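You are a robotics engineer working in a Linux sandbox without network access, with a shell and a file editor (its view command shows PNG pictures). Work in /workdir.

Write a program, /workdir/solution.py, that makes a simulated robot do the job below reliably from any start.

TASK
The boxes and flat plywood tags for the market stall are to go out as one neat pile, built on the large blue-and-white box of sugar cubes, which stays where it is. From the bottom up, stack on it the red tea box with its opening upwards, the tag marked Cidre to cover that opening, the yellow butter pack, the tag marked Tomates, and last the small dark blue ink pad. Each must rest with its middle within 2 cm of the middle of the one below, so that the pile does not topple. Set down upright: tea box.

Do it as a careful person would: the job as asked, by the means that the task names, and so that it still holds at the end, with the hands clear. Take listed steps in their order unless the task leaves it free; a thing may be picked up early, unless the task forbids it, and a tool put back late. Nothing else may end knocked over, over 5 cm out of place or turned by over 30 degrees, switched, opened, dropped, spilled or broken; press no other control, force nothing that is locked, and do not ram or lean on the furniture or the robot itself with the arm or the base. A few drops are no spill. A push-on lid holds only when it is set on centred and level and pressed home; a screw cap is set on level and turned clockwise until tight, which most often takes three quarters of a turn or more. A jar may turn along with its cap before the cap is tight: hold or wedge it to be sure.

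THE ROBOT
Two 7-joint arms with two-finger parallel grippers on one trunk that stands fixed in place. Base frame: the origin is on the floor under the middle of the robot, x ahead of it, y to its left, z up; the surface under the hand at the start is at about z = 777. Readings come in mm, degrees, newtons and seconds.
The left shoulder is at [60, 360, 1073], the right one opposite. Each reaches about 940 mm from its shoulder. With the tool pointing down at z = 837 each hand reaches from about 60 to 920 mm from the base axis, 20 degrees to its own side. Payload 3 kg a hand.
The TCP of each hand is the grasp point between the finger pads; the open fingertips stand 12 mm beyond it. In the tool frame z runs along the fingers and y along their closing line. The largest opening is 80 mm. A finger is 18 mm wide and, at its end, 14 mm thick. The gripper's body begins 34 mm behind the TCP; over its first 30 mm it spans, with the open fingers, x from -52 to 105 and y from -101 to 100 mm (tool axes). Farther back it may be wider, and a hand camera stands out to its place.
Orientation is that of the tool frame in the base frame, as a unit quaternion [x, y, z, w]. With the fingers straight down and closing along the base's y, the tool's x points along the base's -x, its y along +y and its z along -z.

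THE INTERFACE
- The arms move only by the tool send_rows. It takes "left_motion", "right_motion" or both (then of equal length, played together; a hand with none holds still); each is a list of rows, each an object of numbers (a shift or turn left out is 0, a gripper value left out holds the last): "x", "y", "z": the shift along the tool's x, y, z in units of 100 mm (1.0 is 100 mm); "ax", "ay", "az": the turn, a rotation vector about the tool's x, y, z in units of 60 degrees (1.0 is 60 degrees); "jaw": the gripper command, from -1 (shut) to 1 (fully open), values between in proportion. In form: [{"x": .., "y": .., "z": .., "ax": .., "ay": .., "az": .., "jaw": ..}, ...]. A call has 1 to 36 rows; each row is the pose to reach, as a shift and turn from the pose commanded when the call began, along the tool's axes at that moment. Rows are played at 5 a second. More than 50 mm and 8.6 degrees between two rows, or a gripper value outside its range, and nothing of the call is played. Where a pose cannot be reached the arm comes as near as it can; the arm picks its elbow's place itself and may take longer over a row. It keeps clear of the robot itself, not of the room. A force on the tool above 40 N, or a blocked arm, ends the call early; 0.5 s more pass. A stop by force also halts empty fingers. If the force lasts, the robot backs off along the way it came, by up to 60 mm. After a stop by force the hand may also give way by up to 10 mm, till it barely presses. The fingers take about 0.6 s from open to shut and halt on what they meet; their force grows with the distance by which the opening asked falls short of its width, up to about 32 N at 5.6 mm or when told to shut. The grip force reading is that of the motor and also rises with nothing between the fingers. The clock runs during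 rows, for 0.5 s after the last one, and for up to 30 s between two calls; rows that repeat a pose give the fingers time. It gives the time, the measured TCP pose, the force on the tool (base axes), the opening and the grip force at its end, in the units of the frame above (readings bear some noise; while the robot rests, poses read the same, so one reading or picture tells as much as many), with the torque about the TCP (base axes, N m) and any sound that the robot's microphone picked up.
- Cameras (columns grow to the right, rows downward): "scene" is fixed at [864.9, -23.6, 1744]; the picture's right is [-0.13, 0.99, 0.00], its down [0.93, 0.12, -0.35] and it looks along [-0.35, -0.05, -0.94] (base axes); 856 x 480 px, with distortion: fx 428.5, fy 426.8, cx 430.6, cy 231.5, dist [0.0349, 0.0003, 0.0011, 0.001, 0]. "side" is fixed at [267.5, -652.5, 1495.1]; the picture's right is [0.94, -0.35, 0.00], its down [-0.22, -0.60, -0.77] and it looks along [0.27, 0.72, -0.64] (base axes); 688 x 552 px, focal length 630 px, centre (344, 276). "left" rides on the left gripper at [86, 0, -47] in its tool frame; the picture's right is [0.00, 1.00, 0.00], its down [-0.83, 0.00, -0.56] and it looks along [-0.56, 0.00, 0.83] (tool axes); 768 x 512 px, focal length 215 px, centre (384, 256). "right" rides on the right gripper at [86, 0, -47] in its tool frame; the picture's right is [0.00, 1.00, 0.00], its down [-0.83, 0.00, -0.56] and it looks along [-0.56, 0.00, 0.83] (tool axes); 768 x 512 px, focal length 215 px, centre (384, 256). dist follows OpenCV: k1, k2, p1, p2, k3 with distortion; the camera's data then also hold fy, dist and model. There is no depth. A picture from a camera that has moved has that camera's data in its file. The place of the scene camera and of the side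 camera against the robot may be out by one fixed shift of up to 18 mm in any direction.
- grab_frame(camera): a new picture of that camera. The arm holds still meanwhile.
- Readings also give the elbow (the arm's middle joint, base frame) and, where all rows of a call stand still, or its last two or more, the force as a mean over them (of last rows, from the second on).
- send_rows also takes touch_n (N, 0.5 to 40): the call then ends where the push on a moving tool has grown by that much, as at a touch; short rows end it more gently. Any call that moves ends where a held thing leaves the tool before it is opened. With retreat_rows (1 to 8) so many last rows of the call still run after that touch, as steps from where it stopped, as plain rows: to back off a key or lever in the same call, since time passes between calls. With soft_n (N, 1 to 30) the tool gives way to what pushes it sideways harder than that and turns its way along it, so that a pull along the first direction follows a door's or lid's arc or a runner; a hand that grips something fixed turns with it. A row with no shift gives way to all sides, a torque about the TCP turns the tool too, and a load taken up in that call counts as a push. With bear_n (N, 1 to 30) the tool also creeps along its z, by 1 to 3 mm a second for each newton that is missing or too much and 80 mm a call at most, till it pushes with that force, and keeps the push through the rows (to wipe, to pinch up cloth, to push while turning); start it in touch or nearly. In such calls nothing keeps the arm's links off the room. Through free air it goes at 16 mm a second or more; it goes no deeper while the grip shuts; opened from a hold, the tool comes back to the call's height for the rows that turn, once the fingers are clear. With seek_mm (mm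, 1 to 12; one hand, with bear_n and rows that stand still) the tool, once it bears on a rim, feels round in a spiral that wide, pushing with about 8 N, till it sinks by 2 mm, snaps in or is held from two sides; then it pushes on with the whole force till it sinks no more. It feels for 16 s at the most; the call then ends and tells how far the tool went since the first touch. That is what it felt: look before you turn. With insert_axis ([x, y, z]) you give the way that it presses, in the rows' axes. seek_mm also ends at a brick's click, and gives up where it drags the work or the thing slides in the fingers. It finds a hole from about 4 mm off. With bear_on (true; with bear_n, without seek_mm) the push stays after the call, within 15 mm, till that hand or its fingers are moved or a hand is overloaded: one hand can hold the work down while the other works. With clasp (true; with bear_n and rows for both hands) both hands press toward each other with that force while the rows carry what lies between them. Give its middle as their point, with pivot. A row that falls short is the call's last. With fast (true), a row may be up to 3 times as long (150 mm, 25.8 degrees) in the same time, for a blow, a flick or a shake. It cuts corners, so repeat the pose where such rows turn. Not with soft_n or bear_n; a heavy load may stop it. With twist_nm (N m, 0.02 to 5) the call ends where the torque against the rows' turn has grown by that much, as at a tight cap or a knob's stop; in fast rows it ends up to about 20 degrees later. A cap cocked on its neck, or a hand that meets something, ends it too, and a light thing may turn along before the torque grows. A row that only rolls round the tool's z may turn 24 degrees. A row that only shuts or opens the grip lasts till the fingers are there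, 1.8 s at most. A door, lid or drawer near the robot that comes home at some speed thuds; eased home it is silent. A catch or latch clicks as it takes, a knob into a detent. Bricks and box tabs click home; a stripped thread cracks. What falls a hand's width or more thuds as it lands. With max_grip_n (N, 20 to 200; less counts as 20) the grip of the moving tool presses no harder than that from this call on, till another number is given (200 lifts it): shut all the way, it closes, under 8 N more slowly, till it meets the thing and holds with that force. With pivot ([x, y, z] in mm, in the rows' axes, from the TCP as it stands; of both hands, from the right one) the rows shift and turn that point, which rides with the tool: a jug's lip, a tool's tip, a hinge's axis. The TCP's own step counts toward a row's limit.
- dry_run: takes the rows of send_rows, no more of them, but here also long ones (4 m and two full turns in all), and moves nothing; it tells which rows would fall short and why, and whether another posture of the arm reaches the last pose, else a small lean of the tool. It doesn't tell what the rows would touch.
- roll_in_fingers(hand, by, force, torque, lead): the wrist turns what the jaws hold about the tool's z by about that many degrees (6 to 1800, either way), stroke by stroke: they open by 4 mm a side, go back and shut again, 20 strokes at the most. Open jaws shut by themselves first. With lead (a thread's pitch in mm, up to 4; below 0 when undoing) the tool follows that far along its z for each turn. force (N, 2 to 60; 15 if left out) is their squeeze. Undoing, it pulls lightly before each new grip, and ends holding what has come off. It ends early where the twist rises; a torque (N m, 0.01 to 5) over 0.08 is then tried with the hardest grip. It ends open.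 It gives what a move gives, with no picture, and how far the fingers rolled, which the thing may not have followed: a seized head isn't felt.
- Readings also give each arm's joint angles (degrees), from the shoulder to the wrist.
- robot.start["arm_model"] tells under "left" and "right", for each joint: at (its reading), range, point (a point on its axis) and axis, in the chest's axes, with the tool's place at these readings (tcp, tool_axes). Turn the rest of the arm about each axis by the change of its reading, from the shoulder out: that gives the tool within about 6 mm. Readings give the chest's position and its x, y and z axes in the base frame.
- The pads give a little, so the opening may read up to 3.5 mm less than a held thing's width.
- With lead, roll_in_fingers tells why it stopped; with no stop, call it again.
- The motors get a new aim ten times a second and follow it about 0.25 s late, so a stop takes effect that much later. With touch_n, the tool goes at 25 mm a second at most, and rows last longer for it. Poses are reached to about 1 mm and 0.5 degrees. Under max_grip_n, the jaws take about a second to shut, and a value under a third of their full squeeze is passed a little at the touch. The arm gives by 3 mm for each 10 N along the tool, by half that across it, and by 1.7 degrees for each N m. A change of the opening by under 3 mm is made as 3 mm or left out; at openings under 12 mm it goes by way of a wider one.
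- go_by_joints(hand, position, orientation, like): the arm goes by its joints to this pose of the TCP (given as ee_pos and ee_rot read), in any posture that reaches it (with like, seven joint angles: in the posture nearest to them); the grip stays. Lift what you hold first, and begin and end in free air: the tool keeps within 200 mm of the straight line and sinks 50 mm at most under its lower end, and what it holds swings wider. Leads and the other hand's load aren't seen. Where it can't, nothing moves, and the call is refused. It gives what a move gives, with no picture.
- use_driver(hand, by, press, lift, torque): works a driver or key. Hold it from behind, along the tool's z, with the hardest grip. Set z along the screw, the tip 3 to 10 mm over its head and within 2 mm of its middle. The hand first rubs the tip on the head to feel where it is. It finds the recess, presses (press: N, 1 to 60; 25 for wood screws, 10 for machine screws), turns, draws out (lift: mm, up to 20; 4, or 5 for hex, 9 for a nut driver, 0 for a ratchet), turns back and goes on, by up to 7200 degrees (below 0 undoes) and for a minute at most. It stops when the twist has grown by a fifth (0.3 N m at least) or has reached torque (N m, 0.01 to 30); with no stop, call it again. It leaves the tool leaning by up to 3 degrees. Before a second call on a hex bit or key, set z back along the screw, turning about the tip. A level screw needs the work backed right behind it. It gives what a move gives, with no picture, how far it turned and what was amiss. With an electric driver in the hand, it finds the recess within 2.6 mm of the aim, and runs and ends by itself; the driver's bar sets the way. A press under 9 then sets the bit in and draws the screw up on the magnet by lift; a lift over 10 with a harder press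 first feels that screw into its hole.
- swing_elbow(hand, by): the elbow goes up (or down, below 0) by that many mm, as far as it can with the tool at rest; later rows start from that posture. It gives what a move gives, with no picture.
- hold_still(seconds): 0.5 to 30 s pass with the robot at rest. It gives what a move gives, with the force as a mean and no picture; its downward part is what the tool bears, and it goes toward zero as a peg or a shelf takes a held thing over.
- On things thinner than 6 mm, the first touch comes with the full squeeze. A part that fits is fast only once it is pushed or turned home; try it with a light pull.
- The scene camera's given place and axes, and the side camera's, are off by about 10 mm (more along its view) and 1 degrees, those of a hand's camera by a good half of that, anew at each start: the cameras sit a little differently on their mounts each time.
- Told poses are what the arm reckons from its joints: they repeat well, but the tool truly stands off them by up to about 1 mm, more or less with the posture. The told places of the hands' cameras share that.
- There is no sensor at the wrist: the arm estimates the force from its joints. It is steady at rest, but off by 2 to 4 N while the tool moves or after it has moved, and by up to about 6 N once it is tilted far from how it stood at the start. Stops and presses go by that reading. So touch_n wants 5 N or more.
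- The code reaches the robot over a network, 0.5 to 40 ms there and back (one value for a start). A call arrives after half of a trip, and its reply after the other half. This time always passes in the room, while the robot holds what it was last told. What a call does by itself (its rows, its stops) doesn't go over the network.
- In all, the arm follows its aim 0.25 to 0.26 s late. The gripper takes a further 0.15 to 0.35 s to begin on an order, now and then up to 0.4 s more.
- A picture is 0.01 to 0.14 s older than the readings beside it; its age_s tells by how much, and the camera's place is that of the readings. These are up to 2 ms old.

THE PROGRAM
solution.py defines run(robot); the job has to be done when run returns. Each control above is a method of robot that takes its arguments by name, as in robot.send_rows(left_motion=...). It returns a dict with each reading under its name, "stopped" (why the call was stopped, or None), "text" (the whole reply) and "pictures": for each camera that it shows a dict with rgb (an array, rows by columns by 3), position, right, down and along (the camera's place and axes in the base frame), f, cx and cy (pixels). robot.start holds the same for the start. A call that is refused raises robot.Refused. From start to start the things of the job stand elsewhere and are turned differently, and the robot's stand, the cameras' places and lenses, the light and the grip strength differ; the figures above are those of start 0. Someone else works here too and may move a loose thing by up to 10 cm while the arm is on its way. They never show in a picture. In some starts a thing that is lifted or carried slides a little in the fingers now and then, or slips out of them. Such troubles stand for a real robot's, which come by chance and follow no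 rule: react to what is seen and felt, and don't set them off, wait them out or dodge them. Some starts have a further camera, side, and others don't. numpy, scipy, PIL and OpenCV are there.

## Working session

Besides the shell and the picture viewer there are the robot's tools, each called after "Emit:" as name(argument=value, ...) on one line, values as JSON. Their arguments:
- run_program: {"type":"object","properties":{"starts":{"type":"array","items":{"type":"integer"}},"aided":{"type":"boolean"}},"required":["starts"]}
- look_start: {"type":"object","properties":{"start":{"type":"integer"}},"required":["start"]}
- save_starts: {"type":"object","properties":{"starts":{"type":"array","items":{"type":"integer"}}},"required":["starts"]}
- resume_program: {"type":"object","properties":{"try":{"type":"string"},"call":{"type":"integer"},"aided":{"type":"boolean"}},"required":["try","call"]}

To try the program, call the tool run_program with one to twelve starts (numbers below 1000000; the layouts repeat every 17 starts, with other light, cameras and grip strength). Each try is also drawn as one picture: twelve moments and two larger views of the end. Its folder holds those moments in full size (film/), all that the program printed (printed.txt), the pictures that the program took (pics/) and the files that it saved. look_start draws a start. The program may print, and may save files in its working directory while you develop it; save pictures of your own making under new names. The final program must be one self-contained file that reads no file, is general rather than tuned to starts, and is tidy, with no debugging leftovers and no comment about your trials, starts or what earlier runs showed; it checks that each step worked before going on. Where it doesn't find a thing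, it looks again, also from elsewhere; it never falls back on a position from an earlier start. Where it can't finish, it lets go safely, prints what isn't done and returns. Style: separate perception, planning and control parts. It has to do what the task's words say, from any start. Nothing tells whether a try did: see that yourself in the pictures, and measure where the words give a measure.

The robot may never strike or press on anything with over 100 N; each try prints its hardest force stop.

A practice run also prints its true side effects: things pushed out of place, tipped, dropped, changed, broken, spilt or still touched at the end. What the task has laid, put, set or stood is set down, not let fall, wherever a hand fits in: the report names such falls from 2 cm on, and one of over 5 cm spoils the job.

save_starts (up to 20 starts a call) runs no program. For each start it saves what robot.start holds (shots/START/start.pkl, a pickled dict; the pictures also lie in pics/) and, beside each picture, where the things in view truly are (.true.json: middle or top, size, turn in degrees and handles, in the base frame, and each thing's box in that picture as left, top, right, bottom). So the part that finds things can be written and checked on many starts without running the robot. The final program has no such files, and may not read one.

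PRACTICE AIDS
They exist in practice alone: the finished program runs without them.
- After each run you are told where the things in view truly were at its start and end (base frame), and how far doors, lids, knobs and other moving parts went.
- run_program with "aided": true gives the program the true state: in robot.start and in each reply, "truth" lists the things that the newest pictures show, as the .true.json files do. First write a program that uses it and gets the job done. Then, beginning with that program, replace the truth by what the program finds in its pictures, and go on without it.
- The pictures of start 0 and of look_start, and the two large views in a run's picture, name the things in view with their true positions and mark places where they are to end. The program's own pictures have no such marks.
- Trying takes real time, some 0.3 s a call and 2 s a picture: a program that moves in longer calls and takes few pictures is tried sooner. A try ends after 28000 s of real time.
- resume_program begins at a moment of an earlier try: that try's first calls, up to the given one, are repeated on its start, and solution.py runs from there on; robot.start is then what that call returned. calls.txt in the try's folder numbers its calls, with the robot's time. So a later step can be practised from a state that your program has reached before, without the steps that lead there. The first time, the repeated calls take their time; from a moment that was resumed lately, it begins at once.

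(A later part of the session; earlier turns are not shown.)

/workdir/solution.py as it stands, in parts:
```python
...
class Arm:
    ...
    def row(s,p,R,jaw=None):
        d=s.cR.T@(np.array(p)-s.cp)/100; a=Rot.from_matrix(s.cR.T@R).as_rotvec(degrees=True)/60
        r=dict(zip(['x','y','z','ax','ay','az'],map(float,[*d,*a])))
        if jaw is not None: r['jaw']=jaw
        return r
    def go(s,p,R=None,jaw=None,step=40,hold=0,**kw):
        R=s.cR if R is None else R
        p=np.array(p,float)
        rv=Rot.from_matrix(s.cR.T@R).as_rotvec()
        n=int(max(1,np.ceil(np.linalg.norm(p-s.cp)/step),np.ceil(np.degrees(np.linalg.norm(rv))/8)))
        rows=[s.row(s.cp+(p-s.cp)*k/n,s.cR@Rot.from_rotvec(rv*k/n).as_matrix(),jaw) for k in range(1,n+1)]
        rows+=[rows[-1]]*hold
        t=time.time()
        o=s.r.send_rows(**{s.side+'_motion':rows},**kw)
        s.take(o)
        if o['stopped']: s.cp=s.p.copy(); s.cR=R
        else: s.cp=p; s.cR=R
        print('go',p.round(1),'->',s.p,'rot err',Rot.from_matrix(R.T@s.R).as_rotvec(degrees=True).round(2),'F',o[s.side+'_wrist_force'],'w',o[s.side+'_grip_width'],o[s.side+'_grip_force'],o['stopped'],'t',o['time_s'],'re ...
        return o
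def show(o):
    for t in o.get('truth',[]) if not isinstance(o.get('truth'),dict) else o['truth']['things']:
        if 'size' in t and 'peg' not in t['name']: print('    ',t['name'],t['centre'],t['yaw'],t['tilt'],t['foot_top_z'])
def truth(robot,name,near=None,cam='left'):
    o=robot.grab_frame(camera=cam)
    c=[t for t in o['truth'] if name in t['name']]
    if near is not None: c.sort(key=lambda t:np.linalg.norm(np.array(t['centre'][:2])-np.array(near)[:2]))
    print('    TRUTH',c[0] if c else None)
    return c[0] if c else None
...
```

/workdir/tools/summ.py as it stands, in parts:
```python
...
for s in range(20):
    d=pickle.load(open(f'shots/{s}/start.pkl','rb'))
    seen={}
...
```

View /workdir/viz/m.png

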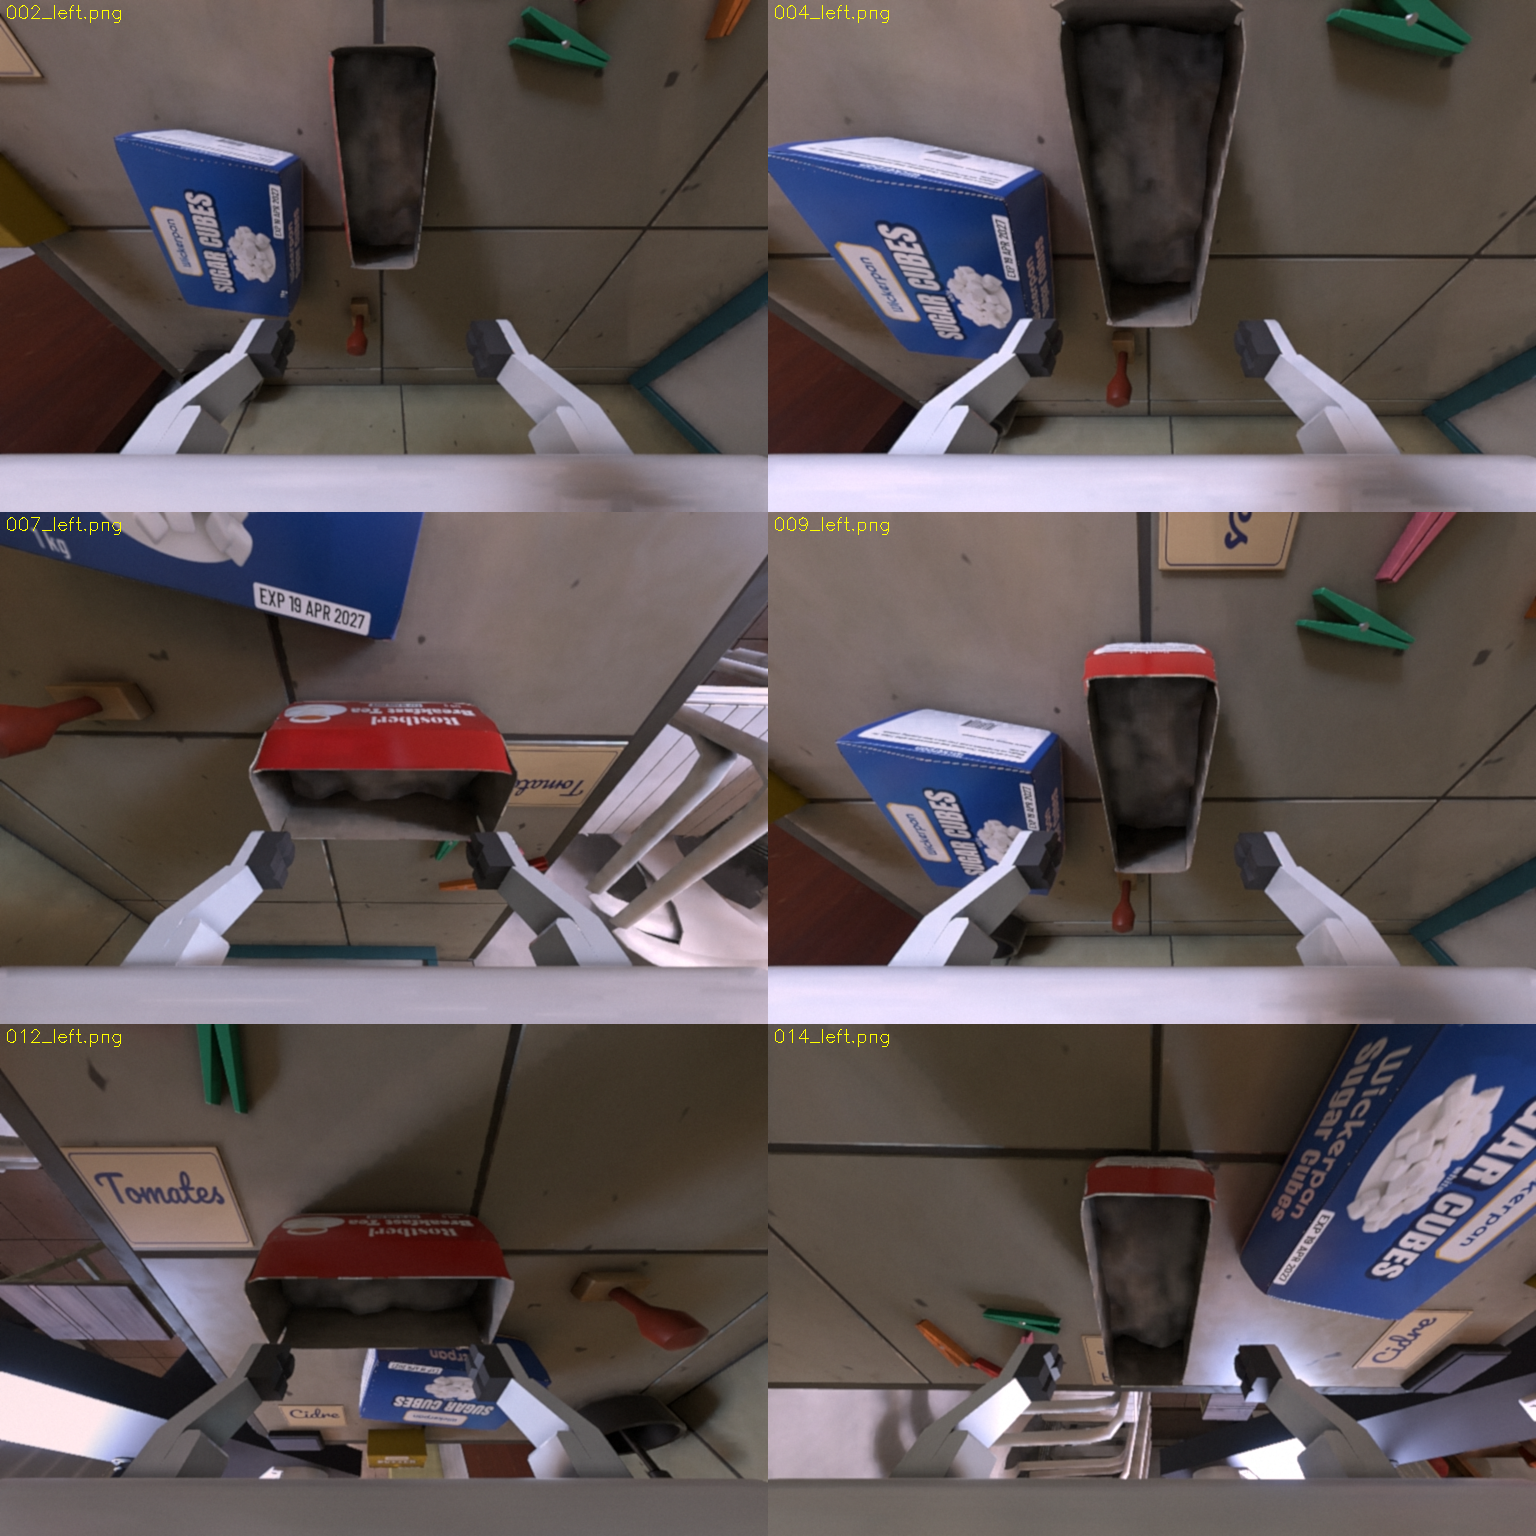

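```bash
cd /workdir; mkdir -p src; cat > src/00_head.py <<'E'
"""Stack the tea box, two tags, the butter pack and the ink pad on the sugar box.

Lengths are in mm and angles in degrees. Poses are 4 x 4 matrices, in the base
frame unless their name says otherwise.
"""

import itertools
from dataclasses import dataclass, replace

import cv2
import numpy as np
from scipy import ndimage
from scipy.optimize import least_squares
from scipy.spatial import cKDTree
from scipy.spatial.transform import Rotation

SUGAR, TEA, BUTTER, INK = "sugar box", "tea box", "butter pack", "ink pad"
CIDRE, TOMATES = "tag Cidre", "tag Tomates"
TAGS = (CIDRE, TOMATES)
PILE = (SUGAR, TEA, CIDRE, BUTTER, TOMATES, INK)
SIDES = ("left", "right")

# Rough length, width and height; the pictures and the fingers refine them.
ROUGH_SIZE = {
    SUGAR: (170, 112, 54),
    TEA: (140, 66, 78),
    CIDRE: (100, 70, 3),
    BUTTER: (100, 62, 40),
    TOMATES: (100, 70, 3),
    INK: (90, 60, 14),
}
ROUGH_COUNTER_Z = 777.0


class Setback(Exception):
    """A step did not work; it may after another look."""


# ---------------------------------------------------------------------------
# Geometry
# ---------------------------------------------------------------------------


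def make_pose(position=(0, 0, 0), rotation=None):
    pose = np.eye(4)
    pose[:3, 3] = position
    if rotation is not None:
        pose[:3, :3] = rotation.as_matrix()
    return pose


def level_pose(position, yaw):
    return make_pose(position, Rotation.from_euler("z", yaw, degrees=True))


def tool_pose(position, yaw, lean=0.0):
    """Fingers down, leaning ahead by lean; the camera looks toward yaw."""
    return make_pose(position, Rotation.from_euler("ZY", [yaw, 180 - lean], degrees=True))


def tool_angles(pose):
    """The yaw and lean of a tool pose."""
    yaw = np.arctan2(-pose[0, 1], pose[1, 1])
    ahead = pose[0, 2] * np.cos(yaw) + pose[1, 2] * np.sin(yaw)
    return np.degrees(yaw), np.degrees(np.arctan2(ahead, -pose[2, 2]))


def shifted(pose, shift):
    moved = pose.copy()
    moved[..., :len(shift), 3] += shift
    return moved


def raised(pose, height):
    return shifted(pose, (0, 0, height))


def transform(pose, points):
    return points @ pose[:3, :3].T + pose[:3, 3]


def localise(pose, points):
    return (points - pose[:3, 3]) @ pose[:3, :3]


def pose_gap(first, second):
    """The distance and the angle between two poses."""
    turn = Rotation.from_matrix(first[:3, :3].T @ second[:3, :3])
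    return np.linalg.norm(first[:3, 3] - second[:3, 3]), np.degrees(turn.magnitude())


def wrap(angle, period=360.0):
    return (angle + period / 2) % period - period / 2


def unit(vectors):
    return vectors / np.maximum(np.linalg.norm(vectors, axis=-1, keepdims=True), 1e-9)


def grid_points(*axes):
    return np.stack(np.meshgrid(*axes, indexing="ij"), axis=-1).reshape(-1, len(axes))


def box_distance(points, low, high):
    """Signed distance of points from the axis-aligned box between two corners."""
    outside = np.maximum(np.asarray(low) - points, points - np.asarray(high))
    return np.linalg.norm(np.maximum(outside, 0), axis=-1) + np.minimum(outside.max(axis=-1), 0)


@dataclass(frozen=True)
class Box:
    """A cuboid; as it lies, its own x runs along it, y across and z upward."""

    pose: np.ndarray
    size: np.ndarray

    @property
    def centre(self):
        return self.pose[:3, 3]

    @property
    def yaw(self):
        return np.degrees(np.arctan2(self.pose[1, 0], self.pose[0, 0]))

    @property
    def corners(self):
        return transform(self.pose, grid_points(*[(-0.5, 0.5)] * 3) * self.size)

    @property
    def top(self):
        return self.corners[:, 2].max()

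    @property
    def bottom(self):
        return self.corners[:, 2].min()

    def at(self, pose):
        return replace(self, pose=pose)

    def distance(self, points):
        return box_distance(localise(self.pose, points), -self.size / 2, self.size / 2)

    def offset_from(self, other):
        return np.linalg.norm(self.centre[:2] - other.centre[:2])

    def surface(self, spacing=6.0):
        """Points all over the six faces."""
        counts = np.ceil(self.size / spacing).astype(int) + 1
        points = grid_points(*[np.linspace(-0.5, 0.5, count) for count in counts])
        return transform(self.pose, points[np.abs(points).max(axis=1) > 0.499] * self.size)


E
cat > src/20_plan.py <<'E'
# ---------------------------------------------------------------------------
# Planning
# ---------------------------------------------------------------------------

FULL_OPENING = 80.0
TIP_BEYOND, FINGER_HALF_WIDTH, FINGER_THICKNESS = 12.5, 9.0, 14.0
WRIST_BEHIND, WRIST_ASIDE = 207.0, 88.0
WRIST_NEAREST, WRIST_FARTHEST = 212.0, 708.0
OUTWARD = {"left": 1.0, "right": -1.0}
HOVER = 65.0
LEAST_CLEARANCE = 2.5


def hand_parts(opening):
    """Boxes (low and high corner, tool frame) that hold the half of a hand with y > 0."""
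    gap = opening / 2
    return (
        ((-FINGER_HALF_WIDTH, gap, -8), (FINGER_HALF_WIDTH, gap + FINGER_THICKNESS, TIP_BEYOND)),
        ((-11, gap, -36), (11, gap + 26, -8)),
        ((-36, -101, -130), (36, 101, -34)),
        ((-53, -55, -200), (53, 55, -38)),
        ((0, -24, -100), (108, 24, -31)),
    )


def clearance(pose, opening, points, parts=slice(None)):
    """How far a hand at this pose stays from the points."""
    local = localise(pose, points)
    local = local[np.abs(local[:, :2]).max(axis=1, initial=0) < 140]
    local[:, 1] = np.abs(local[:, 1])
    return min(box_distance(local, *part).min(initial=30.0) for part in hand_parts(opening)[parts])


def hand_outline(opening=FULL_OPENING):
    """Corner points of a hand in its tool frame."""
    half = np.vstack([grid_points(*zip(low, high)) for low, high in hand_parts(opening)])
    return np.vstack([half, half * (1, -1, 1)])


def tip_depth(lean):
    """How far the lowest point of the fingers lies under the TCP."""
    lean = np.radians(lean)
    return TIP_BEYOND * np.cos(lean) + FINGER_HALF_WIDTH * abs(np.sin(lean))


@dataclass(frozen=True)
class Reach:
    """Where one arm can bring its tool, judged by the place of its wrist."""

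    side: str
    shoulder: np.ndarray
    roll_range: tuple

    def wrist(self, poses):
        """The wrist's distance from the shoulder and the last joint's angle."""
        axis = poses[..., :3, 2]
        arm = poses[..., :3, 3] - WRIST_BEHIND * axis - self.shoulder
        aside = unit(arm - (arm * axis).sum(-1, keepdims=True) * axis)
        roll = np.arctan2(-(aside * poses[..., :3, 1]).sum(-1), -(aside * poses[..., :3, 0]).sum(-1))
        middle = np.mean(self.roll_range)
        roll = middle + wrap(OUTWARD[self.side] * np.degrees(roll) - middle)
        return np.linalg.norm(arm - WRIST_ASIDE * aside, axis=-1), roll

    def cost(self, poses):
        """0 for an easy pose, more for a strained one, infinite out of reach."""
        span, roll = self.wrist(poses)
        strain = np.maximum(span - 660, 0) / 40 + np.maximum(290 - span, 0) / 50
        allowed = ((span > WRIST_NEAREST) & (span < WRIST_FARTHEST)
                   & (roll > self.roll_range[0] + 12) & (roll < self.roll_range[1] - 12))
        return np.where(allowed, strain ** 2 + (roll / 150) ** 4, np.inf)

    def work_cost(self, poses):
        """The cost of coming down on poses from above."""
        return np.maximum.reduce([self.cost(raised(poses, rise)) for rise in (0, HOVER, 110)])

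    def bearing(self, position):
        return np.degrees(np.arctan2(*(position[:2] - self.shoulder[:2])[::-1]))

    def at_bearing(self, bearing, radius, height):
        return transform(level_pose((*self.shoulder[:2], 0), bearing), np.array([radius, 0, height]))

    def unwound_yaw(self, pose):
        """The tool's yaw, counted so that the last joint can turn between any two."""
        middle = self.bearing(pose[:3, 3]) + OUTWARD[self.side] * np.mean(self.roll_range)
        return middle + wrap(tool_angles(pose)[0] - middle)

    def within(self, pose, margin=0.0):
        """The pose, moved toward or away from the shoulder until it is in reach."""
        outward = unit(pose[:2, 3] - self.shoulder[:2])
        for _ in range(6):
            span = self.wrist(pose)[0]
            wanted = np.clip(span, WRIST_NEAREST + margin, WRIST_FARTHEST - margin)
            pose = shifted(pose, outward * (wanted - span))
        return pose

    def sweep(self, start, goal):
        """Poses from start to goal that stay in reach and turn the way the wrist allows."""
        ends = np.array([[*pose[:3, 3], self.unwound_yaw(pose), tool_angles(pose)[1]] for pose in (start, goal)])
        count = int(max(pose_gap(start, goal)[0] / 25, np.ptp(ends[:, 3]) / 15)) + 2
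        between = [tool_pose(row[:3], *row[3:]) for row in np.linspace(*ends, count)[1:-1]]
        return [start, *map(self.within, between), goal]


@dataclass(frozen=True)
class Transfer:
    """One arm takes a thing at the tool pose pick and sets it down at the thing's pose goal."""

    side: str
    pick: np.ndarray
    place: np.ndarray
    goal: np.ndarray
    cost: float


def is_thin(box):
    return box.size[2] < 6


def opening_for(box):
    return min(FULL_OPENING, box.size[1] + 14)


def grips(box):
    """Tool poses in a thing's own frame that pinch it across, and their costs."""
    length, _, height = box.size
    leans = (0, 6, -6, 12, -12) if is_thin(box) else (0, 8, -8, 16, -16, 24, -24, 32, -32)
    lean_cost = 7.0 if is_thin(box) else 20.0
    own_points = box.at(np.eye(4)).surface()
    poses, costs = [], []
    for yaw, share, lean in itertools.product((0, 180), np.linspace(-0.32, 0.32, 9), leans):
        tip_height = 0.5 if is_thin(box) else max(4.5, height - 32)
        for rise in (0, 6, 12) if height > 30 else (0,):
            pose = tool_pose((share * length, 0, tip_height + rise + tip_depth(lean) - height / 2), yaw, lean)
            over_ground = transform(pose, hand_outline()[16:40])[:, 2].min() + height / 2
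            if over_ground > 8 and clearance(pose, FULL_OPENING, own_points, slice(2, None)) > 4:
                poses.append(pose)
                costs.append((share / 0.22) ** 2 + (lean / lean_cost) ** 2 + rise / 20)
                break
    return np.array(poses), np.array(costs)


def crowding_costs(box, picks, obstacles):
    """Costs of tool poses by how near the open hand comes to other things."""
    near = obstacles[np.linalg.norm(obstacles[:, :2] - box.centre[:2], axis=1) < 220]
    room = np.array([clearance(pick, opening_for(box), near) for pick in picks])
    return np.where(room > LEAST_CLEARANCE, (np.maximum(10 - room, 0) / 4) ** 2, np.inf)


def plan_transfers(box, goals, reaches, obstacles=None):
    """All ways to bring a thing to one of the (pose, cost) goals, the best first."""
    if box.size[1] > FULL_OPENING - 1:
        return []
    held, grip_costs = grips(box)
    picks = box.pose @ held
    if obstacles is not None:
        grip_costs = grip_costs + crowding_costs(box, picks, obstacles)
    plans = []
    for reach in reaches:
        pick_costs = grip_costs + reach.work_cost(picks)
        for goal, goal_cost in goals:
            places = goal @ held
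            costs = pick_costs + reach.work_cost(places) + goal_cost
            costs += np.abs(reach.wrist(picks)[1] - reach.wrist(places)[1]) / 400
            plans += [Transfer(reach.side, picks[i], places[i], goal, costs[i])
                      for i in np.argsort(costs)[:3] if np.isfinite(costs[i])]
    return sorted(plans, key=lambda plan: plan.cost)


def pose_on(below, box, yaw):
    return level_pose((*below.centre[:2], below.top + box.size[2] / 2), yaw)


def stacking_goals(name, things, reaches):
    """(pose, cost) for each way that a thing may lie on the pile."""
    box, below = things[name], things[PILE[PILE.index(name) - 1]]
    if name == CIDRE:
        return [(pose_on(below, box, below.yaw + turn), 0.0) for turn in (0, 180)]
    goals = []
    for turn in range(0, 180, 15):
        cost = 0.0 if turn == 0 else 4.0 + abs(wrap(turn, 180)) / 30
        if name == TEA:
            cost += upper_layers_cost(box.at(pose_on(below, box, below.yaw + turn)), things, reaches)
        goals += [(pose_on(below, box, below.yaw + turn + end), cost) for end in (0, 180)]
    return goals


def upper_layers_cost(below, things, reaches):
    """How hard it is to line up the rest of the pile with a tea box that stands so."""
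    total = 0.0
    for name in PILE[2:]:
        if name in things:
            box = things[name]
            goals = [(pose_on(below, box, below.yaw + end), 0.0) for end in (0, 180)]
            total += min([plan.cost for plan in plan_transfers(box, goals, reaches)] + [12.0])
            below = box.at(goals[0][0])
    return total


def free_spots(box, ground, obstacles, radius, spacing):
    """Shifts, the shortest first, that leave a thing on the counter and off the obstacles."""
    steps = np.arange(-radius, radius + 1, spacing)
    shifts = grid_points(steps, steps)
    shifts = shifts[np.argsort(np.linalg.norm(shifts, axis=1))][1:]
    outline = cv2.convexHull(np.float32(ground))
    return [shift for shift in shifts
            if cv2.pointPolygonTest(outline, tuple(box.centre[:2] + shift), True) > 3
            and footprint_room(box.at(shifted(box.pose, shift)), obstacles) > 6]


def footprint_room(box, obstacles):
    """How far the obstacles stay from a thing, as seen from above."""
    half = box.size[:2] / 2
    return box_distance(localise(box.pose, obstacles)[:, :2], -half, half).min(initial=99.0)


def plan_slide(box, goals, reaches, obstacles, ground):
    """(side, start, end, cost): a shut hand draws a flat thing to where it can be gripped."""
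    near = obstacles[np.linalg.norm(obstacles[:, :2] - box.centre[:2], axis=1) < 350]
    least_room = min(footprint_room(box, near) - 1.5, 3.0)
    on_top = (*box.centre[:2], box.top + TIP_BEYOND)
    options = []
    for turn, length in itertools.product(range(0, 360, 15), (20, 35, 50, 70, 95, 125)):
        shift = length * level_pose((0, 0, 0), box.yaw + turn)[:2, 0]
        moved = box.at(shifted(box.pose, shift))
        stages = np.linspace(0, shift, 6)
        if (cv2.pointPolygonTest(cv2.convexHull(np.float32(ground)), tuple(moved.centre[:2]), True) > 0
                and all(footprint_room(box.at(shifted(box.pose, s)), near) > least_room for s in stages)):
            options.append((length / 60 - min(footprint_room(moved, near), 35) / 15, moved, stages))
    best = None
    for _, moved, stages in sorted(options, key=lambda option: option[0])[:25]:
        onward = plan_transfers(moved, goals, reaches, near)
        if not onward or (best and onward[0].cost > best[3]):
            continue
        for yaw in range(0, 360, 30):
            track = np.array([shifted(tool_pose(on_top, box.yaw + yaw), stage) for stage in stages])
            room = min(clearance(pose, 0, near) for pose in track)
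            for reach in reaches if room > 6 else ():
                cost = (onward[0].cost + reach.work_cost(track).max() + np.linalg.norm(stages[-1]) / 80
                        + max(15 - room, 0) / 5 + 0.5 * (reach.side != onward[0].side))
                if np.isfinite(cost) and (best is None or cost < best[3]):
                    best = reach.side, track[0], track[-1], cost
    return best


def plan_route(reach, start, goal, obstacles, floor, load=None):
    """Waypoints up from start, over the obstacles and down to goal; load is in the tool frame."""
    outline = hand_outline() if load is None else np.vstack([hand_outline(), load.corners])
    sweep = reach.sweep(start, goal)
    tree = cKDTree(obstacles[:, :2])
    heights = []
    for pose in sweep:
        tops = obstacles[tree.query_ball_point(pose[:2, 3], 150), 2]
        hang = pose[2, 3] - transform(pose, outline)[:, 2].min()
        heights.append(max(tops.max(initial=0) + 22, floor) + hang)
    height = max(heights)
    over = [raised(pose, max(height - pose[2, 3], 0)) for pose in sweep]
    return [*map(reach.within, over), goal]


def plan_parking(reach, other, work):
    """A pose high up near an arm's own shoulder, clear of the other arm at its work places."""
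    links = np.vstack([np.linspace(other.shoulder[:2], place[:2], 12) for place in work])
    for bearing in OUTWARD[reach.side] * np.arange(0, 76, 15):
        position = reach.at_bearing(bearing, 350, reach.shoulder[2] + 60)
        if np.linalg.norm(links - position[:2], axis=1).min() > 300:
            break
    return tool_pose(position, bearing)


E
cat > src/30_arm.py <<'E'
# ---------------------------------------------------------------------------
# Control
# ---------------------------------------------------------------------------

MAX_ROWS, ROW_TURN = 36, 8.0
GRIP_FORCE = 20


def interpolate(start, waypoints, step):
    """Evenly paced poses along the waypoints, at most step and ROW_TURN apart."""
    poses = [start, *waypoints]
    gaps = np.array([pose_gap(a, b) for a, b in zip(poses, poses[1:])])
    marks = np.concatenate([[0], np.cumsum(np.max(gaps / (step, ROW_TURN), axis=1) + 1e-6)])
    rows = []
    for at in np.interp(np.linspace(0, marks[-1], int(marks[-1]) + 2)[1:], marks, range(len(poses))):
        index = min(int(at), len(poses) - 2)
        change = np.linalg.inv(poses[index]) @ poses[index + 1]
        share = at - index
        rows.append(poses[index] @ make_pose(share * change[:3, 3], Rotation.from_matrix(change[:3, :3]) ** share))
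    return rows


class Arm:
    """Moves one hand and keeps its latest readings."""

    def __init__(self, robot, side):
        self.robot, self.side = robot, side
        model = robot.start["arm_model"][side]
        shoulder = np.add(robot.start["chest position"], model["point"][0])
        self.reach = Reach(side, shoulder, tuple(model["range"][-1]))
        self._read(robot.start)
        self.aim = self.pose

    def _read(self, reply):
        self.pose = make_pose(reply[f"{self.side}_ee_pos"], Rotation.from_quat(reply[f"{self.side}_ee_rot"]))
        self.opening = reply[f"{self.side}_grip_width"]

    def _row(self, pose):
        change = np.linalg.inv(self.aim) @ pose
        turn = Rotation.from_matrix(change[:3, :3]).as_rotvec(degrees=True)
        return dict(zip(("x", "y", "z", "ax", "ay", "az"), map(float, (*change[:3, 3] / 100, *turn / 60))))

    def _play(self, poses, opening=None, **options):
        """Send poses as rows; tells why the arm stopped early, or None."""
        jaw = {} if opening is None else {"jaw": float(2 * opening / FULL_OPENING - 1)}
        while poses:
            batch = list(itertools.takewhile(lambda pose: pose_gap(self.aim, pose)[1] < 170, poses[:MAX_ROWS]))
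            rows = [{**self._row(pose), **jaw} for pose in batch]
            reply = self.robot.send_rows(**{f"{self.side}_motion": rows}, **options)
            self._read(reply)
            distance, angle = pose_gap(self.pose, batch[-1])
            followed = not reply["stopped"] and distance < 1.5 and angle < 1
            self.aim = batch[-1] if followed else self.pose
            if reply["stopped"]:
                return reply["stopped"]
            if distance > 6 or angle > 3:
                raise Setback(f"the {self.side} hand fell short by {distance:.0f} mm")
            poses = poses[len(batch):]
            if poses and not followed:
                poses = [batch[-1], *poses]
        return None

    def can_follow(self, waypoints):
        every = -(-len(waypoints) // MAX_ROWS)
        rows = [self._row(pose) for pose in waypoints[::-1][::every][::-1]]
        try:
            return "fall short" not in self.robot.dry_run(**{f"{self.side}_motion": rows})["text"]
        except self.robot.Refused:
            return False

    def move(self, waypoints, step=40.0, opening=None, **options):
        stop = self._play(interpolate(self.aim, waypoints, step), opening, **options)
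        if stop:
            raise Setback(stop)

    def feel_toward(self, pose, step, force=5):
        """Go toward a pose until something is touched; tells whether it was."""
        return self._play(interpolate(self.aim, [pose], step), touch_n=force) is not None

    def rise(self, height, step=20.0):
        self.move([self.reach.within(raised(self.aim, height))], step)

    def set_opening(self, opening):
        self._play([self.aim] * 2, opening, max_grip_n=GRIP_FORCE)


E
cat > src/40_aided1.py <<'E'
import pickle, time
LOG=[]
class Spy:
    def __init__(s,robot): s._r=robot; s.start=robot.start; s.Refused=robot.Refused; s.n=0; s.last=robot.start; s.truth=robot.start.get('truth')
    def __getattr__(s,k):
        f=getattr(s._r,k)
        def g(**kw):
            o=f(**kw); s.n+=1
            if 'time_s' in o: s.last=o
            if k=='send_rows':
                side='left' if 'left_motion' in kw else 'right'
                extra={a:b for a,b in o.items() if 'sound' in a or 'heard' in a}
                print(f"  #{s.n} t={o['time_s']} {side} n={len(kw[side+'_motion'])} {o[side+'_ee_pos']} F={o[side+'_wrist_force']} w={o[side+'_grip_width']} g={o[side+'_grip_force']} q={[round(q) for q in o[side+'_joint angles']]}",(o['stopped'] or '')[:130],extra or '')
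            if k=='dry_run' and 'every' not in o['text']: print('  dry',o['text'])
            if k=='grab_frame':
                s.truth=o.get('truth')
                c=kw['camera']; p=dict(o['pictures'][c]); p['rgb']=cv2.imencode('.png',p['rgb'])[1]
                LOG.append(dict(n=s.n,cam=c,pic=p,truth=s.truth,note=NOTE[0],read={a:b for a,b in s.last.items() if a not in('pictures','text','truth')}))
            return o
        return g
NOTE=['']
class Job:
    def __init__(s,robot):
        s.robot=robot; s.arms={k:Arm(robot,k) for k in SIDES}; s.reaches=[a.reach for a in s.arms.values()]
        s.things={}; s.other={}; s.update(True)
        s.z=s.things[SUGAR].bottom; s.ground=np.array([b.centre[:2] for b in s.things.values()])
    def update(s,first=False):
        tags=[t for t in s.robot.truth if 'tag' in t['name']]; k=0
        for t in s.robot.truth:
            if 'size' not in t: continue
            c=np.array(t['centre']); c[2]=np.mean(t['foot_top_z'])
            b=Box(level_pose(c,t['yaw']),np.array(t['size']))
            n=t['name']
            if 'tag' in n: n=TAGS[tags.index(t)] if len(tags)==2 else (s.cur if s.cur in TAGS and s.things[[x for x in TAGS if x!=s.cur][0]].offset_from(b)+abs(s.things[[x for x in TAGS if x!=s.cur][0]].centre[2]-c[2])>5 else min(TAGS,key=lambda x:np.linalg.norm(s.things[x].centre-c)))
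            if n in PILE:
                if not first and n!=s.cur and pose_gap(s.things[n].pose,b.pose)[0]>2: print('  !! MOVED',n,s.things[n].centre,s.things[n].yaw,'->',t)
                s.things[n]=b
                if not first and n==s.cur:
                    a=s.arms[s.side]; rel=np.linalg.inv(a.pose)@b.pose
                    print('   true',NOTE[0],t['centre'],t['yaw'],'tilt',t['tilt'],'in tool',rel[:3,3].round(1))
            else: s.other[(n,)+tuple((c[:2]//15).tolist())]=b
    cur=None; side='left'
    def look(s,arm,note):
        NOTE[0]=f'{s.cur}:{note}'; s.side=arm.side; s.robot.grab_frame(camera=arm.side); s.update()
    def obstacles(s,but=None):
        return np.vstack([b.surface() for n,b in [*s.things.items(),*s.other.items()] if n!=but])
    def travel(s,arm,goal,but=None,load=None,step=40,opening=None):
        arm.move(plan_route(arm.reach,arm.aim,goal,s.obstacles(but),s.z+(100 if load is None else 30),load),step,opening)
    def make_room(s,arm,work):
        o=s.arms['left' if arm.side=='right' else 'right']
        p=plan_parking(o.reach,arm.reach,work)
        if pose_gap(p,o.aim)[0]>10: s.travel(o,p)
    def survey(s):
        mid=s.ground.mean(0)
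        for arm in s.arms.values():
            r=arm.reach; b=r.bearing(mid); rad=np.clip(np.linalg.norm(mid-r.shoulder[:2]),450,620)
            c=r.at_bearing(b,rad,s.z)
            s.make_room(arm,[c])
            for ahead,aside,h,yaw,lean in [(-30,0,290,0,0),(0,60,230,-65,0),(50,0,200,0,-22),(0,-60,230,65,0),(0,0,190,0,14)]:
                s.travel(arm,r.within(tool_pose(transform(level_pose(c,b),np.array([ahead,aside,h])),b+yaw,lean),20))
                s.look(arm,'survey')
        NOTE[0]='fixed'; s.robot.grab_frame(camera='scene')
    def slide(s,name,plan):
        side,a,b,cost=plan; arm=s.arms[side]
        print('SLIDE',name,side,(b-a)[:2,3].round(),cost)
        s.make_room(arm,[a[:3,3],b[:3,3]])
        s.travel(arm,raised(a,HOVER),opening=0); s.look(arm,'slidehover')
        arm.move([raised(a,10)],20)
        arm.feel_toward(raised(a,-6),1.5)
        arm.move([raised(b,arm.aim[2,3]-b[2,3])],6,bear_n=6)
        arm.aim=arm.pose
        arm.rise(HOVER); s.look(arm,'slid')
    def step(s,name):
        s.cur=name; box=s.things[name]
        t=time.time()
        goals=stacking_goals(name,s.things,s.reaches); obs=s.obstacles(name)
        plans=plan_transfers(box,goals,s.reaches,obs)
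        if is_thin(box) and (not plans or plans[0].cost>3):
            sl=plan_slide(box,goals,s.reaches,obs,s.ground)
            print('plan time',time.time()-t)
            if sl and (not plans or sl[3]+1.5<plans[0].cost): s.slide(name,sl); return False
        if not plans: raise Setback('no plan')
        for plan in plans[:8]:
            arm=s.arms[plan.side]
            print('PLAN',name,plan.side,'cost %.1f'%plan.cost,'grip',localise(box.pose,plan.pick[:3,3]).round(),np.round(tool_angles(plan.pick)),np.round(tool_angles(plan.place)),np.round(arm.reach.wrist(plan.pick)),np.round(arm.reach.wrist(plan.place)),'%.1fs'%(time.time()-t))
            s.make_room(arm,[plan.pick[:3,3],plan.place[:3,3]])
            way=arm.reach.sweep(arm.aim,raised(plan.pick,HOVER))[::-4][::-1]+[plan.pick]+arm.reach.sweep(raised(plan.pick,HOVER),raised(plan.place,HOVER))[::-3][::-1]+[plan.place]
            if arm.can_follow(way): break
        else: raise Setback('dry')
        s.travel(arm,raised(plan.pick,HOVER),opening=opening_for(box)); s.look(arm,'hover')
        if pose_gap(s.things[name].pose,box.pose)[0]>2: print('  !! TARGET MOVED',box.centre,s.things[name].centre); return False
        if arm.feel_toward(raised(plan.pick,6 if is_thin(box) else 0),5,7): raise Setback('touched early')
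        if is_thin(box):
            arm.feel_toward(raised(plan.pick,-6),1.5); print('   touch at',arm.pose[2,3]-plan.pick[2,3]); arm.move([raised(arm.aim,0.5)])
        s.look(arm,'down')
        arm.set_opening(0); s.look(arm,'gripped')
        if abs(arm.opening-box.size[1])>6: raise Setback('grip')
        load=box.at(np.linalg.inv(arm.pose)@s.things[name].pose)
        arm.rise(30,10); s.look(arm,'lifted')
        place=plan.goal@np.linalg.inv(load.pose)
        s.travel(arm,raised(place,25),name,load,25); s.look(arm,'above')
        below=s.things[PILE[PILE.index(name)-1]]
        place=shifted(arm.aim,pose_on(below,box,0)[:3,3]-s.things[name].centre)
        arm.move([raised(place,8)],10)
        s.look(arm,'near')
        tch=arm.feel_toward(raised(place,-5),1.2); print('   place touch',tch,arm.pose[2,3]-place[2,3])
        s.look(arm,'set')
        arm.set_opening(FULL_OPENING); arm.rise(HOVER); s.look(arm,'released')
        return s.things[name].offset_from(below)<10
    def run(s):
        s.survey()
        for name in PILE[1:]:
            for k in range(4):
                try:
                    if s.step(name): break
                except Setback as e:
                    print('SETBACK',name,e)
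                    print(s.robot.last['text'][-400:])
                    for arm in s.arms.values():
                        if arm.pose[2,3]<1100:
                            s.look(arm,'setback'); arm.set_opening(FULL_OPENING); arm.rise(70); s.look(arm,'setback2')
            else: return
def run(robot):
    try: Job(Spy(robot)).run()
    finally:
        st=dict(robot.start); st['pictures']={c:{**p,'rgb':cv2.imencode('.png',p['rgb'])[1]} for c,p in st['pictures'].items()}
        pickle.dump(st,open('start.pkl','wb'))
        for i in range(0,len(LOG),20): pickle.dump(LOG[i:i+20],open(f'log{i//20}.pkl','wb'))
        print('\n'*3+' '*2500)
E
cat src/00_head.py src/20_plan.py src/30_arm.py src/40_aided1.py > solution.py
cat > tools/plantest.py <<'E'
import sys,json,glob,pickle,time
sys.path.insert(0,'/workdir')
from solution import *
for s in range(17):
    d=pickle.load(open(f'shots/{s}/start.pkl','rb'))
    d['truth']=json.load(open(f'shots/{s}/pics/000_scene.true.json'))['things']
    class R: start=d; Refused=Exception
    j=Job(Spy(R))
    print('---',s)
    for name in PILE[1:]:
        t=time.time()
        box=j.things[name]; goals=stacking_goals(name,j.things,j.reaches); obs=j.obstacles(name)
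        plans=plan_transfers(box,goals,j.reaches,obs)
        if is_thin(box) and (not plans or plans[0].cost>3):
            sl=plan_slide(box,goals,j.reaches,obs,j.ground)
            print('   slide?',plans[0].cost if plans else None, sl and (sl[0],(sl[2]-sl[1])[:2,3].round(),sl[3]))
            if sl and (not plans or sl[3]+1.5<plans[0].cost):
                box=box.at(shifted(box.pose,(sl[2]-sl[1])[:2,3])); plans=plan_transfers(box,goals,j.reaches,obs)
        if not plans: print('  NO PLAN',name); j.things[name]=box.at(goals[0][0]); continue
        plan=plans[0]; arm=j.arms[plan.side]
        print('  ',name,plan.side,'cost %.1f'%plan.cost,'grip',localise(box.pose,plan.pick[:3,3]).round(),np.round(tool_angles(plan.pick)),'rel',round(wrap(box.at(plan.goal).yaw-j.things[PILE[PILE.index(name)-1]].yaw,180)),np.round(arm.reach.wrist(plan.pick)),np.round(arm.reach.wrist(plan.place)),'%.1fs'%(time.time()-t))
        j.things[name]=box.at(plan.goal)
E
python3 tools/plantest.py
```

```text
--- 0
   tea box left cost 4.0 grip [-34.  -0.  21.] [-49.  16.] rel 0 [698. -31.] [609. -18.] 2.5s
   tag Cidre right cost 0.8 grip [-16.  -0.  12.] [-49.   0.] rel 0 [406.  94.] [609.  74.] 0.1s
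   butter pack right cost 0.1 grip [0. 0. 0.] [-49.   0.] rel 0 [601.  55.] [614.  73.] 0.2s
   tag Tomates right cost 0.7 grip [ 0.  0. 12.] [-49.   0.] rel 0 [686.  91.] [619.  73.] 0.1s
   ink pad right cost 0.2 grip [ 0.  0. 10.] [-49.   0.] rel 0 [342.  86.] [620.  73.] 0.1s
--- 1
   tea box left cost 8.5 grip [-45.   0.  21.] [-5.  8.] rel 0 [587. -24.] [ 265. -133.] 2.6s
   slide? 5.935987067184524 ('left', array([27., 22.]), np.float64(2.45833193273367))
   tag Cidre left cost 1.8 grip [ 8.  0. 12.] [-5.  0.] rel 0 [301.  19.] [227.  55.] 2.1s
   butter pack left cost 1.1 grip [0. 0. 2.] [ -5. -16.] rel 0 [669.  -5.] [263.  51.] 0.1s
   tag Tomates left cost 1.4 grip [ 8.  0. 12.] [-5.  0.] rel 0 [513. -34.] [240.  55.] 0.1s
   ink pad left cost 0.7 grip [ 0.  0. 11.] [-5. -8.] rel 0 [364.  31.] [257.  54.] 0.1s
--- 2
   tea box right cost 1.6 grip [ 0.  0. 20.] [-44.   0.] rel 0 [676.  72.] [567.  75.] 2.5s
   tag Cidre right cost 0.9 grip [16.  0. 12.] [-44.   0.] rel 0 [375.  72.] [573.  74.] 0.1s
   butter pack right cost 0.1 grip [0. 0. 0.] [-44.   0.] rel 0 [353.  54.] [569.  75.] 0.1s
   tag Tomates right cost 0.6 grip [ 0.  0. 12.] [-44.   0.] rel 0 [687.  84.] [574.  75.] 0.1s
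   ink pad right cost 0.3 grip [ 0.  0. 10.] [-44.   0.] rel 0 [280.  78.] [575.  75.] 0.1s
--- 3
   tea box right cost 1.8 grip [-11.   0.  21.] [-47.   8.] rel 0 [683.  70.] [359. -50.] 2.5s
   tag Cidre left cost 0.3 grip [-8. -0. 12.] [-47.   0.] rel 0 [462.  -0.] [609. -61.] 0.1s
   butter pack right cost 0.2 grip [0. 0. 0.] [-47.   0.] rel 0 [495.  43.] [390. -46.] 0.1s
   slide? 4.430347891838402 ('left', array([ 17., -11.]), np.float64(6.559533187470864))
   tag Tomates left cost 4.4 grip [-32.   0.  12.] [-47.   6.] rel 0 [516. -12.] [593. -64.] 3.4s
  NO PLAN ink pad
--- 4
   tea box left cost 9.1 grip [-45.  -0.  22.] [ 5. 24.] rel 0 [707. -54.] [ 513. -109.] 2.6s
   tag Cidre left cost 2.5 grip [ 8.  0. 12.] [ 5. -6.] rel 0 [255. -16.] [488.  79.] 0.1s
   butter pack left cost 0.3 grip [0. 0. 1.] [5. 0.] rel 0 [332.   1.] [484.  81.] 0.2s
   tag Tomates left cost 0.3 grip [ 0.  0. 12.] [5. 0.] rel 0 [349. -38.] [490. -99.] 0.1s
   ink pad left cost 1.3 grip [ 7.  0. 12.] [  5. -16.] rel 0 [270.   0.] [505.  78.] 0.1s
--- 5
   tea box left cost 6.0 grip [-34.  -0.  34.] [-46.  32.] rel 0 [696. -30.] [548.  24.] 2.7s
   slide? None ('left', array([ 24., -44.]), np.float64(5.22060690691068))
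   tag Cidre left cost 4.6 grip [-24.  -0.  12.] [-46.   0.] rel 0 [488.  -2.] [651.  18.] 1.5s
   butter pack right cost 0.1 grip [0. 0. 0.] [-46.   0.] rel 0 [339.  57.] [633.  41.] 0.1s
   tag Tomates right cost 0.2 grip [ 0.  0. 12.] [-46.   0.] rel 0 [531.  86.] [638.  41.] 0.1s
   ink pad right cost 0.2 grip [ 0.  0. 10.] [-46.   0.] rel 0 [384.  76.] [639.  41.] 0.1s
--- 6
   tea box left cost 13.3 grip [-34.  -0.  21.] [-42.  16.] rel -60 [557. -27.] [689.  25.] 2.7s
   slide? None ('right', array([ 62., -32.]), np.float64(2.9911591064885976))
   tag Cidre right cost 1.8 grip [ 8.  0. 12.] [-42.   6.] rel 0 [573.  74.] [679.  31.] 2.7s
   butter pack right cost 7.1 grip [-32.   0.   3.] [138. -32.] rel 0 [507. -99.] [ 579. -140.] 0.3s
   tag Tomates right cost 1.7 grip [-8. -0. 12.] [-42.   6.] rel 0 [629.  83.] [669.  31.] 0.1s
   ink pad right cost 0.9 grip [ 0.  0. 12.] [-42.  16.] rel 0 [470.  83.] [647.  32.] 0.1s
--- 7
   tea box left cost 4.1 grip [-34.  -0.  21.] [-40.  16.] rel 0 [687. -27.] [613.  -0.] 2.7s
   tag Cidre left cost 1.4 grip [-8.  0. 12.] [-40.   6.] rel 0 [528. -24.] [672.  -0.] 0.1s
   butter pack right cost 2.9 grip [-8.  0.  2.] [-40. -16.] rel 0 [599.  46.] [656.  56.] 0.3s
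   tag Tomates right cost 0.3 grip [ 0.  0. 12.] [-40.   0.] rel 0 [671.  89.] [631.  57.] 0.1s
   ink pad right cost 3.9 grip [-22.   0.  13.] [140. -24.] rel 0 [ 451. -100.] [ 578. -116.] 0.2s
--- 8
   tea box right cost 3.0 grip [-11.  -0.  33.] [-45.  16.] rel 0 [670.  64.] [429. -29.] 2.7s
   tag Cidre right cost 0.4 grip [ 0.  0. 12.] [-45.   0.] rel 0 [580.  82.] [490. -25.] 0.1s
   butter pack right cost 0.2 grip [0. 0. 0.] [-45.   0.] rel 0 [368.  37.] [492. -25.] 0.2s
   tag Tomates right cost 0.3 grip [ 0.  0. 12.] [-45.   0.] rel 0 [458.  76.] [497. -25.] 0.2s
   ink pad right cost 0.5 grip [ 0.  0. 10.] [135.   0.] rel 0 [279. -88.] [498. -25.] 0.1s
--- 9
   tea box left cost 1.0 grip [ 0.  0. 20.] [-4.  0.] rel 0 [614. -29.] [513.  48.] 2.8s
   tag Cidre left cost 0.4 grip [ 8. -0. 12.] [-4.  0.] rel 0 [279.   1.] [521.  47.] 0.1s
   butter pack left cost 4.0 grip [32. -0.  3.] [ -4. -24.] rel 0 [644.  14.] [605.  45.] 0.2s
   tag Tomates left cost 0.2 grip [ 0.  0. 12.] [-4.  0.] rel 0 [329. -19.] [523.  48.] 0.1s
   ink pad left cost 0.1 grip [ 0.  0. 10.] [-4.  0.] rel 0 [331.  17.] [524.  48.] 0.1s
--- 10
   tea box left cost 1.8 grip [ 0.  0. 19.] [-3.  0.] rel 0 [644. -25.] [349. -58.] 2.6s
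   tag Cidre left cost 1.2 grip [ 8. -0. 11.] [-3.  0.] rel 0 [253.  27.] [357. -58.] 0.0s
   butter pack left cost 0.2 grip [0. 0. 0.] [-3.  0.] rel 0 [550.   4.] [355. -58.] 0.2s
   tag Tomates left cost 0.1 grip [ 0.  0. 11.] [-3.  0.] rel 0 [469. -34.] [364. -58.] 0.1s
   ink pad left cost 0.2 grip [ 0.  0. 10.] [-3.  0.] rel 0 [472.  13.] [366. -58.] 0.1s
--- 11
   tea box left cost 1.9 grip [-11.   0.  20.] [-5.  0.] rel 0 [669. -35.] [491.  10.] 2.6s
   tag Cidre left cost 1.8 grip [-24.  -0.  12.] [-5.  0.] rel 0 [263.  20.] [480.  10.] 0.1s
   butter pack left cost 1.0 grip [0. 0. 8.] [-5. 16.] rel 0 [403.  23.] [450.  11.] 0.2s
   tag Tomates left cost 1.3 grip [ 8. -0. 12.] [-5. -6.] rel 0 [268.  -4.] [540.  10.] 0.1s
   ink pad left cost 0.0 grip [ 0.  0. 10.] [-5.  0.] rel 0 [353.  27.] [511.  10.] 0.1s
--- 12
   tea box left cost 11.8 grip [ 0.  0. 19.] [6. 0.] rel 0 [603. -36.] [391.  -8.] 2.5s
   slide? None ('right', array([124.,  13.]), np.float64(2.3080802346154394))
   tag Cidre left cost 0.2 grip [ 0.  0. 11.] [6. 0.] rel 0 [278.  27.] [395.  -8.] 0.9s
  NO PLAN butter pack
   tag Tomates left cost 1.7 grip [ 8.  0. 12.] [ 6. -6.] rel 0 [251. -18.] [436.  -8.] 0.1s
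   ink pad left cost 4.1 grip [ 7.  0. 13.] [  6. -32.] rel 0 [235.  15.] [535.  -9.] 0.1s
--- 13
   tea box left cost 2.6 grip [ 0.  0. 20.] [-1.  0.] rel 0 [612. -26.] [538. -22.] 2.6s
   tag Cidre left cost 1.5 grip [ 8. -0. 12.] [-1. -6.] rel 0 [262.  -3.] [569. -21.] 0.1s
   butter pack left cost 0.1 grip [0. 0. 0.] [-1.  0.] rel 0 [534.  15.] [542. -22.] 0.2s
   tag Tomates left cost 0.0 grip [ 0.  0. 12.] [-1.  0.] rel 0 [321. -14.] [546. -22.] 0.1s
   ink pad left cost 1.0 grip [ 0.  0. 12.] [ -1. -16.] rel 0 [276.  33.] [606. -22.] 0.1s
--- 14
   tea box left cost 2.0 grip [-22.   0.  27.] [-38.  16.] rel 0 [663. -24.] [663.  11.] 2.5s
   tag Cidre right cost 0.1 grip [ 0.  0. 12.] [-38.   0.] rel 0 [391.  70.] [578.  47.] 0.1s
   butter pack right cost 0.9 grip [8. 0. 2.] [-38. -16.] rel 0 [612.  38.] [628.  45.] 0.2s
   tag Tomates right cost 0.1 grip [ 0.  0. 12.] [-38.   0.] rel 0 [559.  74.] [584.  47.] 0.1s
   ink pad right cost 0.7 grip [ 0.  0. 12.] [-38. -16.] rel 0 [452.  43.] [629.  46.] 0.1s
--- 15
   tea box left cost 2.6 grip [ 0.  0. 19.] [-3.  0.] rel 0 [615. -31.] [459.  75.] 2.5s
   tag Cidre left cost 0.5 grip [-8. -0. 11.] [-3.  0.] rel 0 [282.  10.] [460.  76.] 0.1s
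   butter pack left cost 1.5 grip [-16.   0.   2.] [-3. 16.] rel 0 [314.  -9.] [448.  81.] 0.2s
   tag Tomates left cost 1.6 grip [ 8.  0. 11.] [-3.  0.] rel 0 [249. -35.] [471.  74.] 0.1s
   ink pad left cost 0.2 grip [ 0.  0. 10.] [-3.  0.] rel 0 [409.  28.] [471.  75.] 0.1s
--- 16
   tea box left cost 24.4 grip [-45.   0.  22.] [-38.  24.] rel -30 [707. -28.] [678.  54.] 2.5s
   slide? 4.4059273506357135 ('right', array([ 12., -16.]), np.float64(4.644542109260936))
   tag Cidre right cost 4.4 grip [-32.  -0.  12.] [-38.   6.] rel 0 [612.  84.] [690.   6.] 2.3s
   butter pack right cost 1.8 grip [-16.   0.   2.] [-38.  16.] rel 0 [453.  49.] [673.   7.] 0.2s
   slide? 5.526881552214308 ('right', array([ 16., -12.]), np.float64(5.759818351035433))
   tag Tomates right cost 5.5 grip [-24.  -0.  13.] [-38.  12.] rel 0 [483.  93.] [681.   7.] 1.6s
   ink pad right cost 2.2 grip [-7.  0. 12.] [-38.  16.] rel 0 [354.  63.] [685.   7.] 0.1s
```

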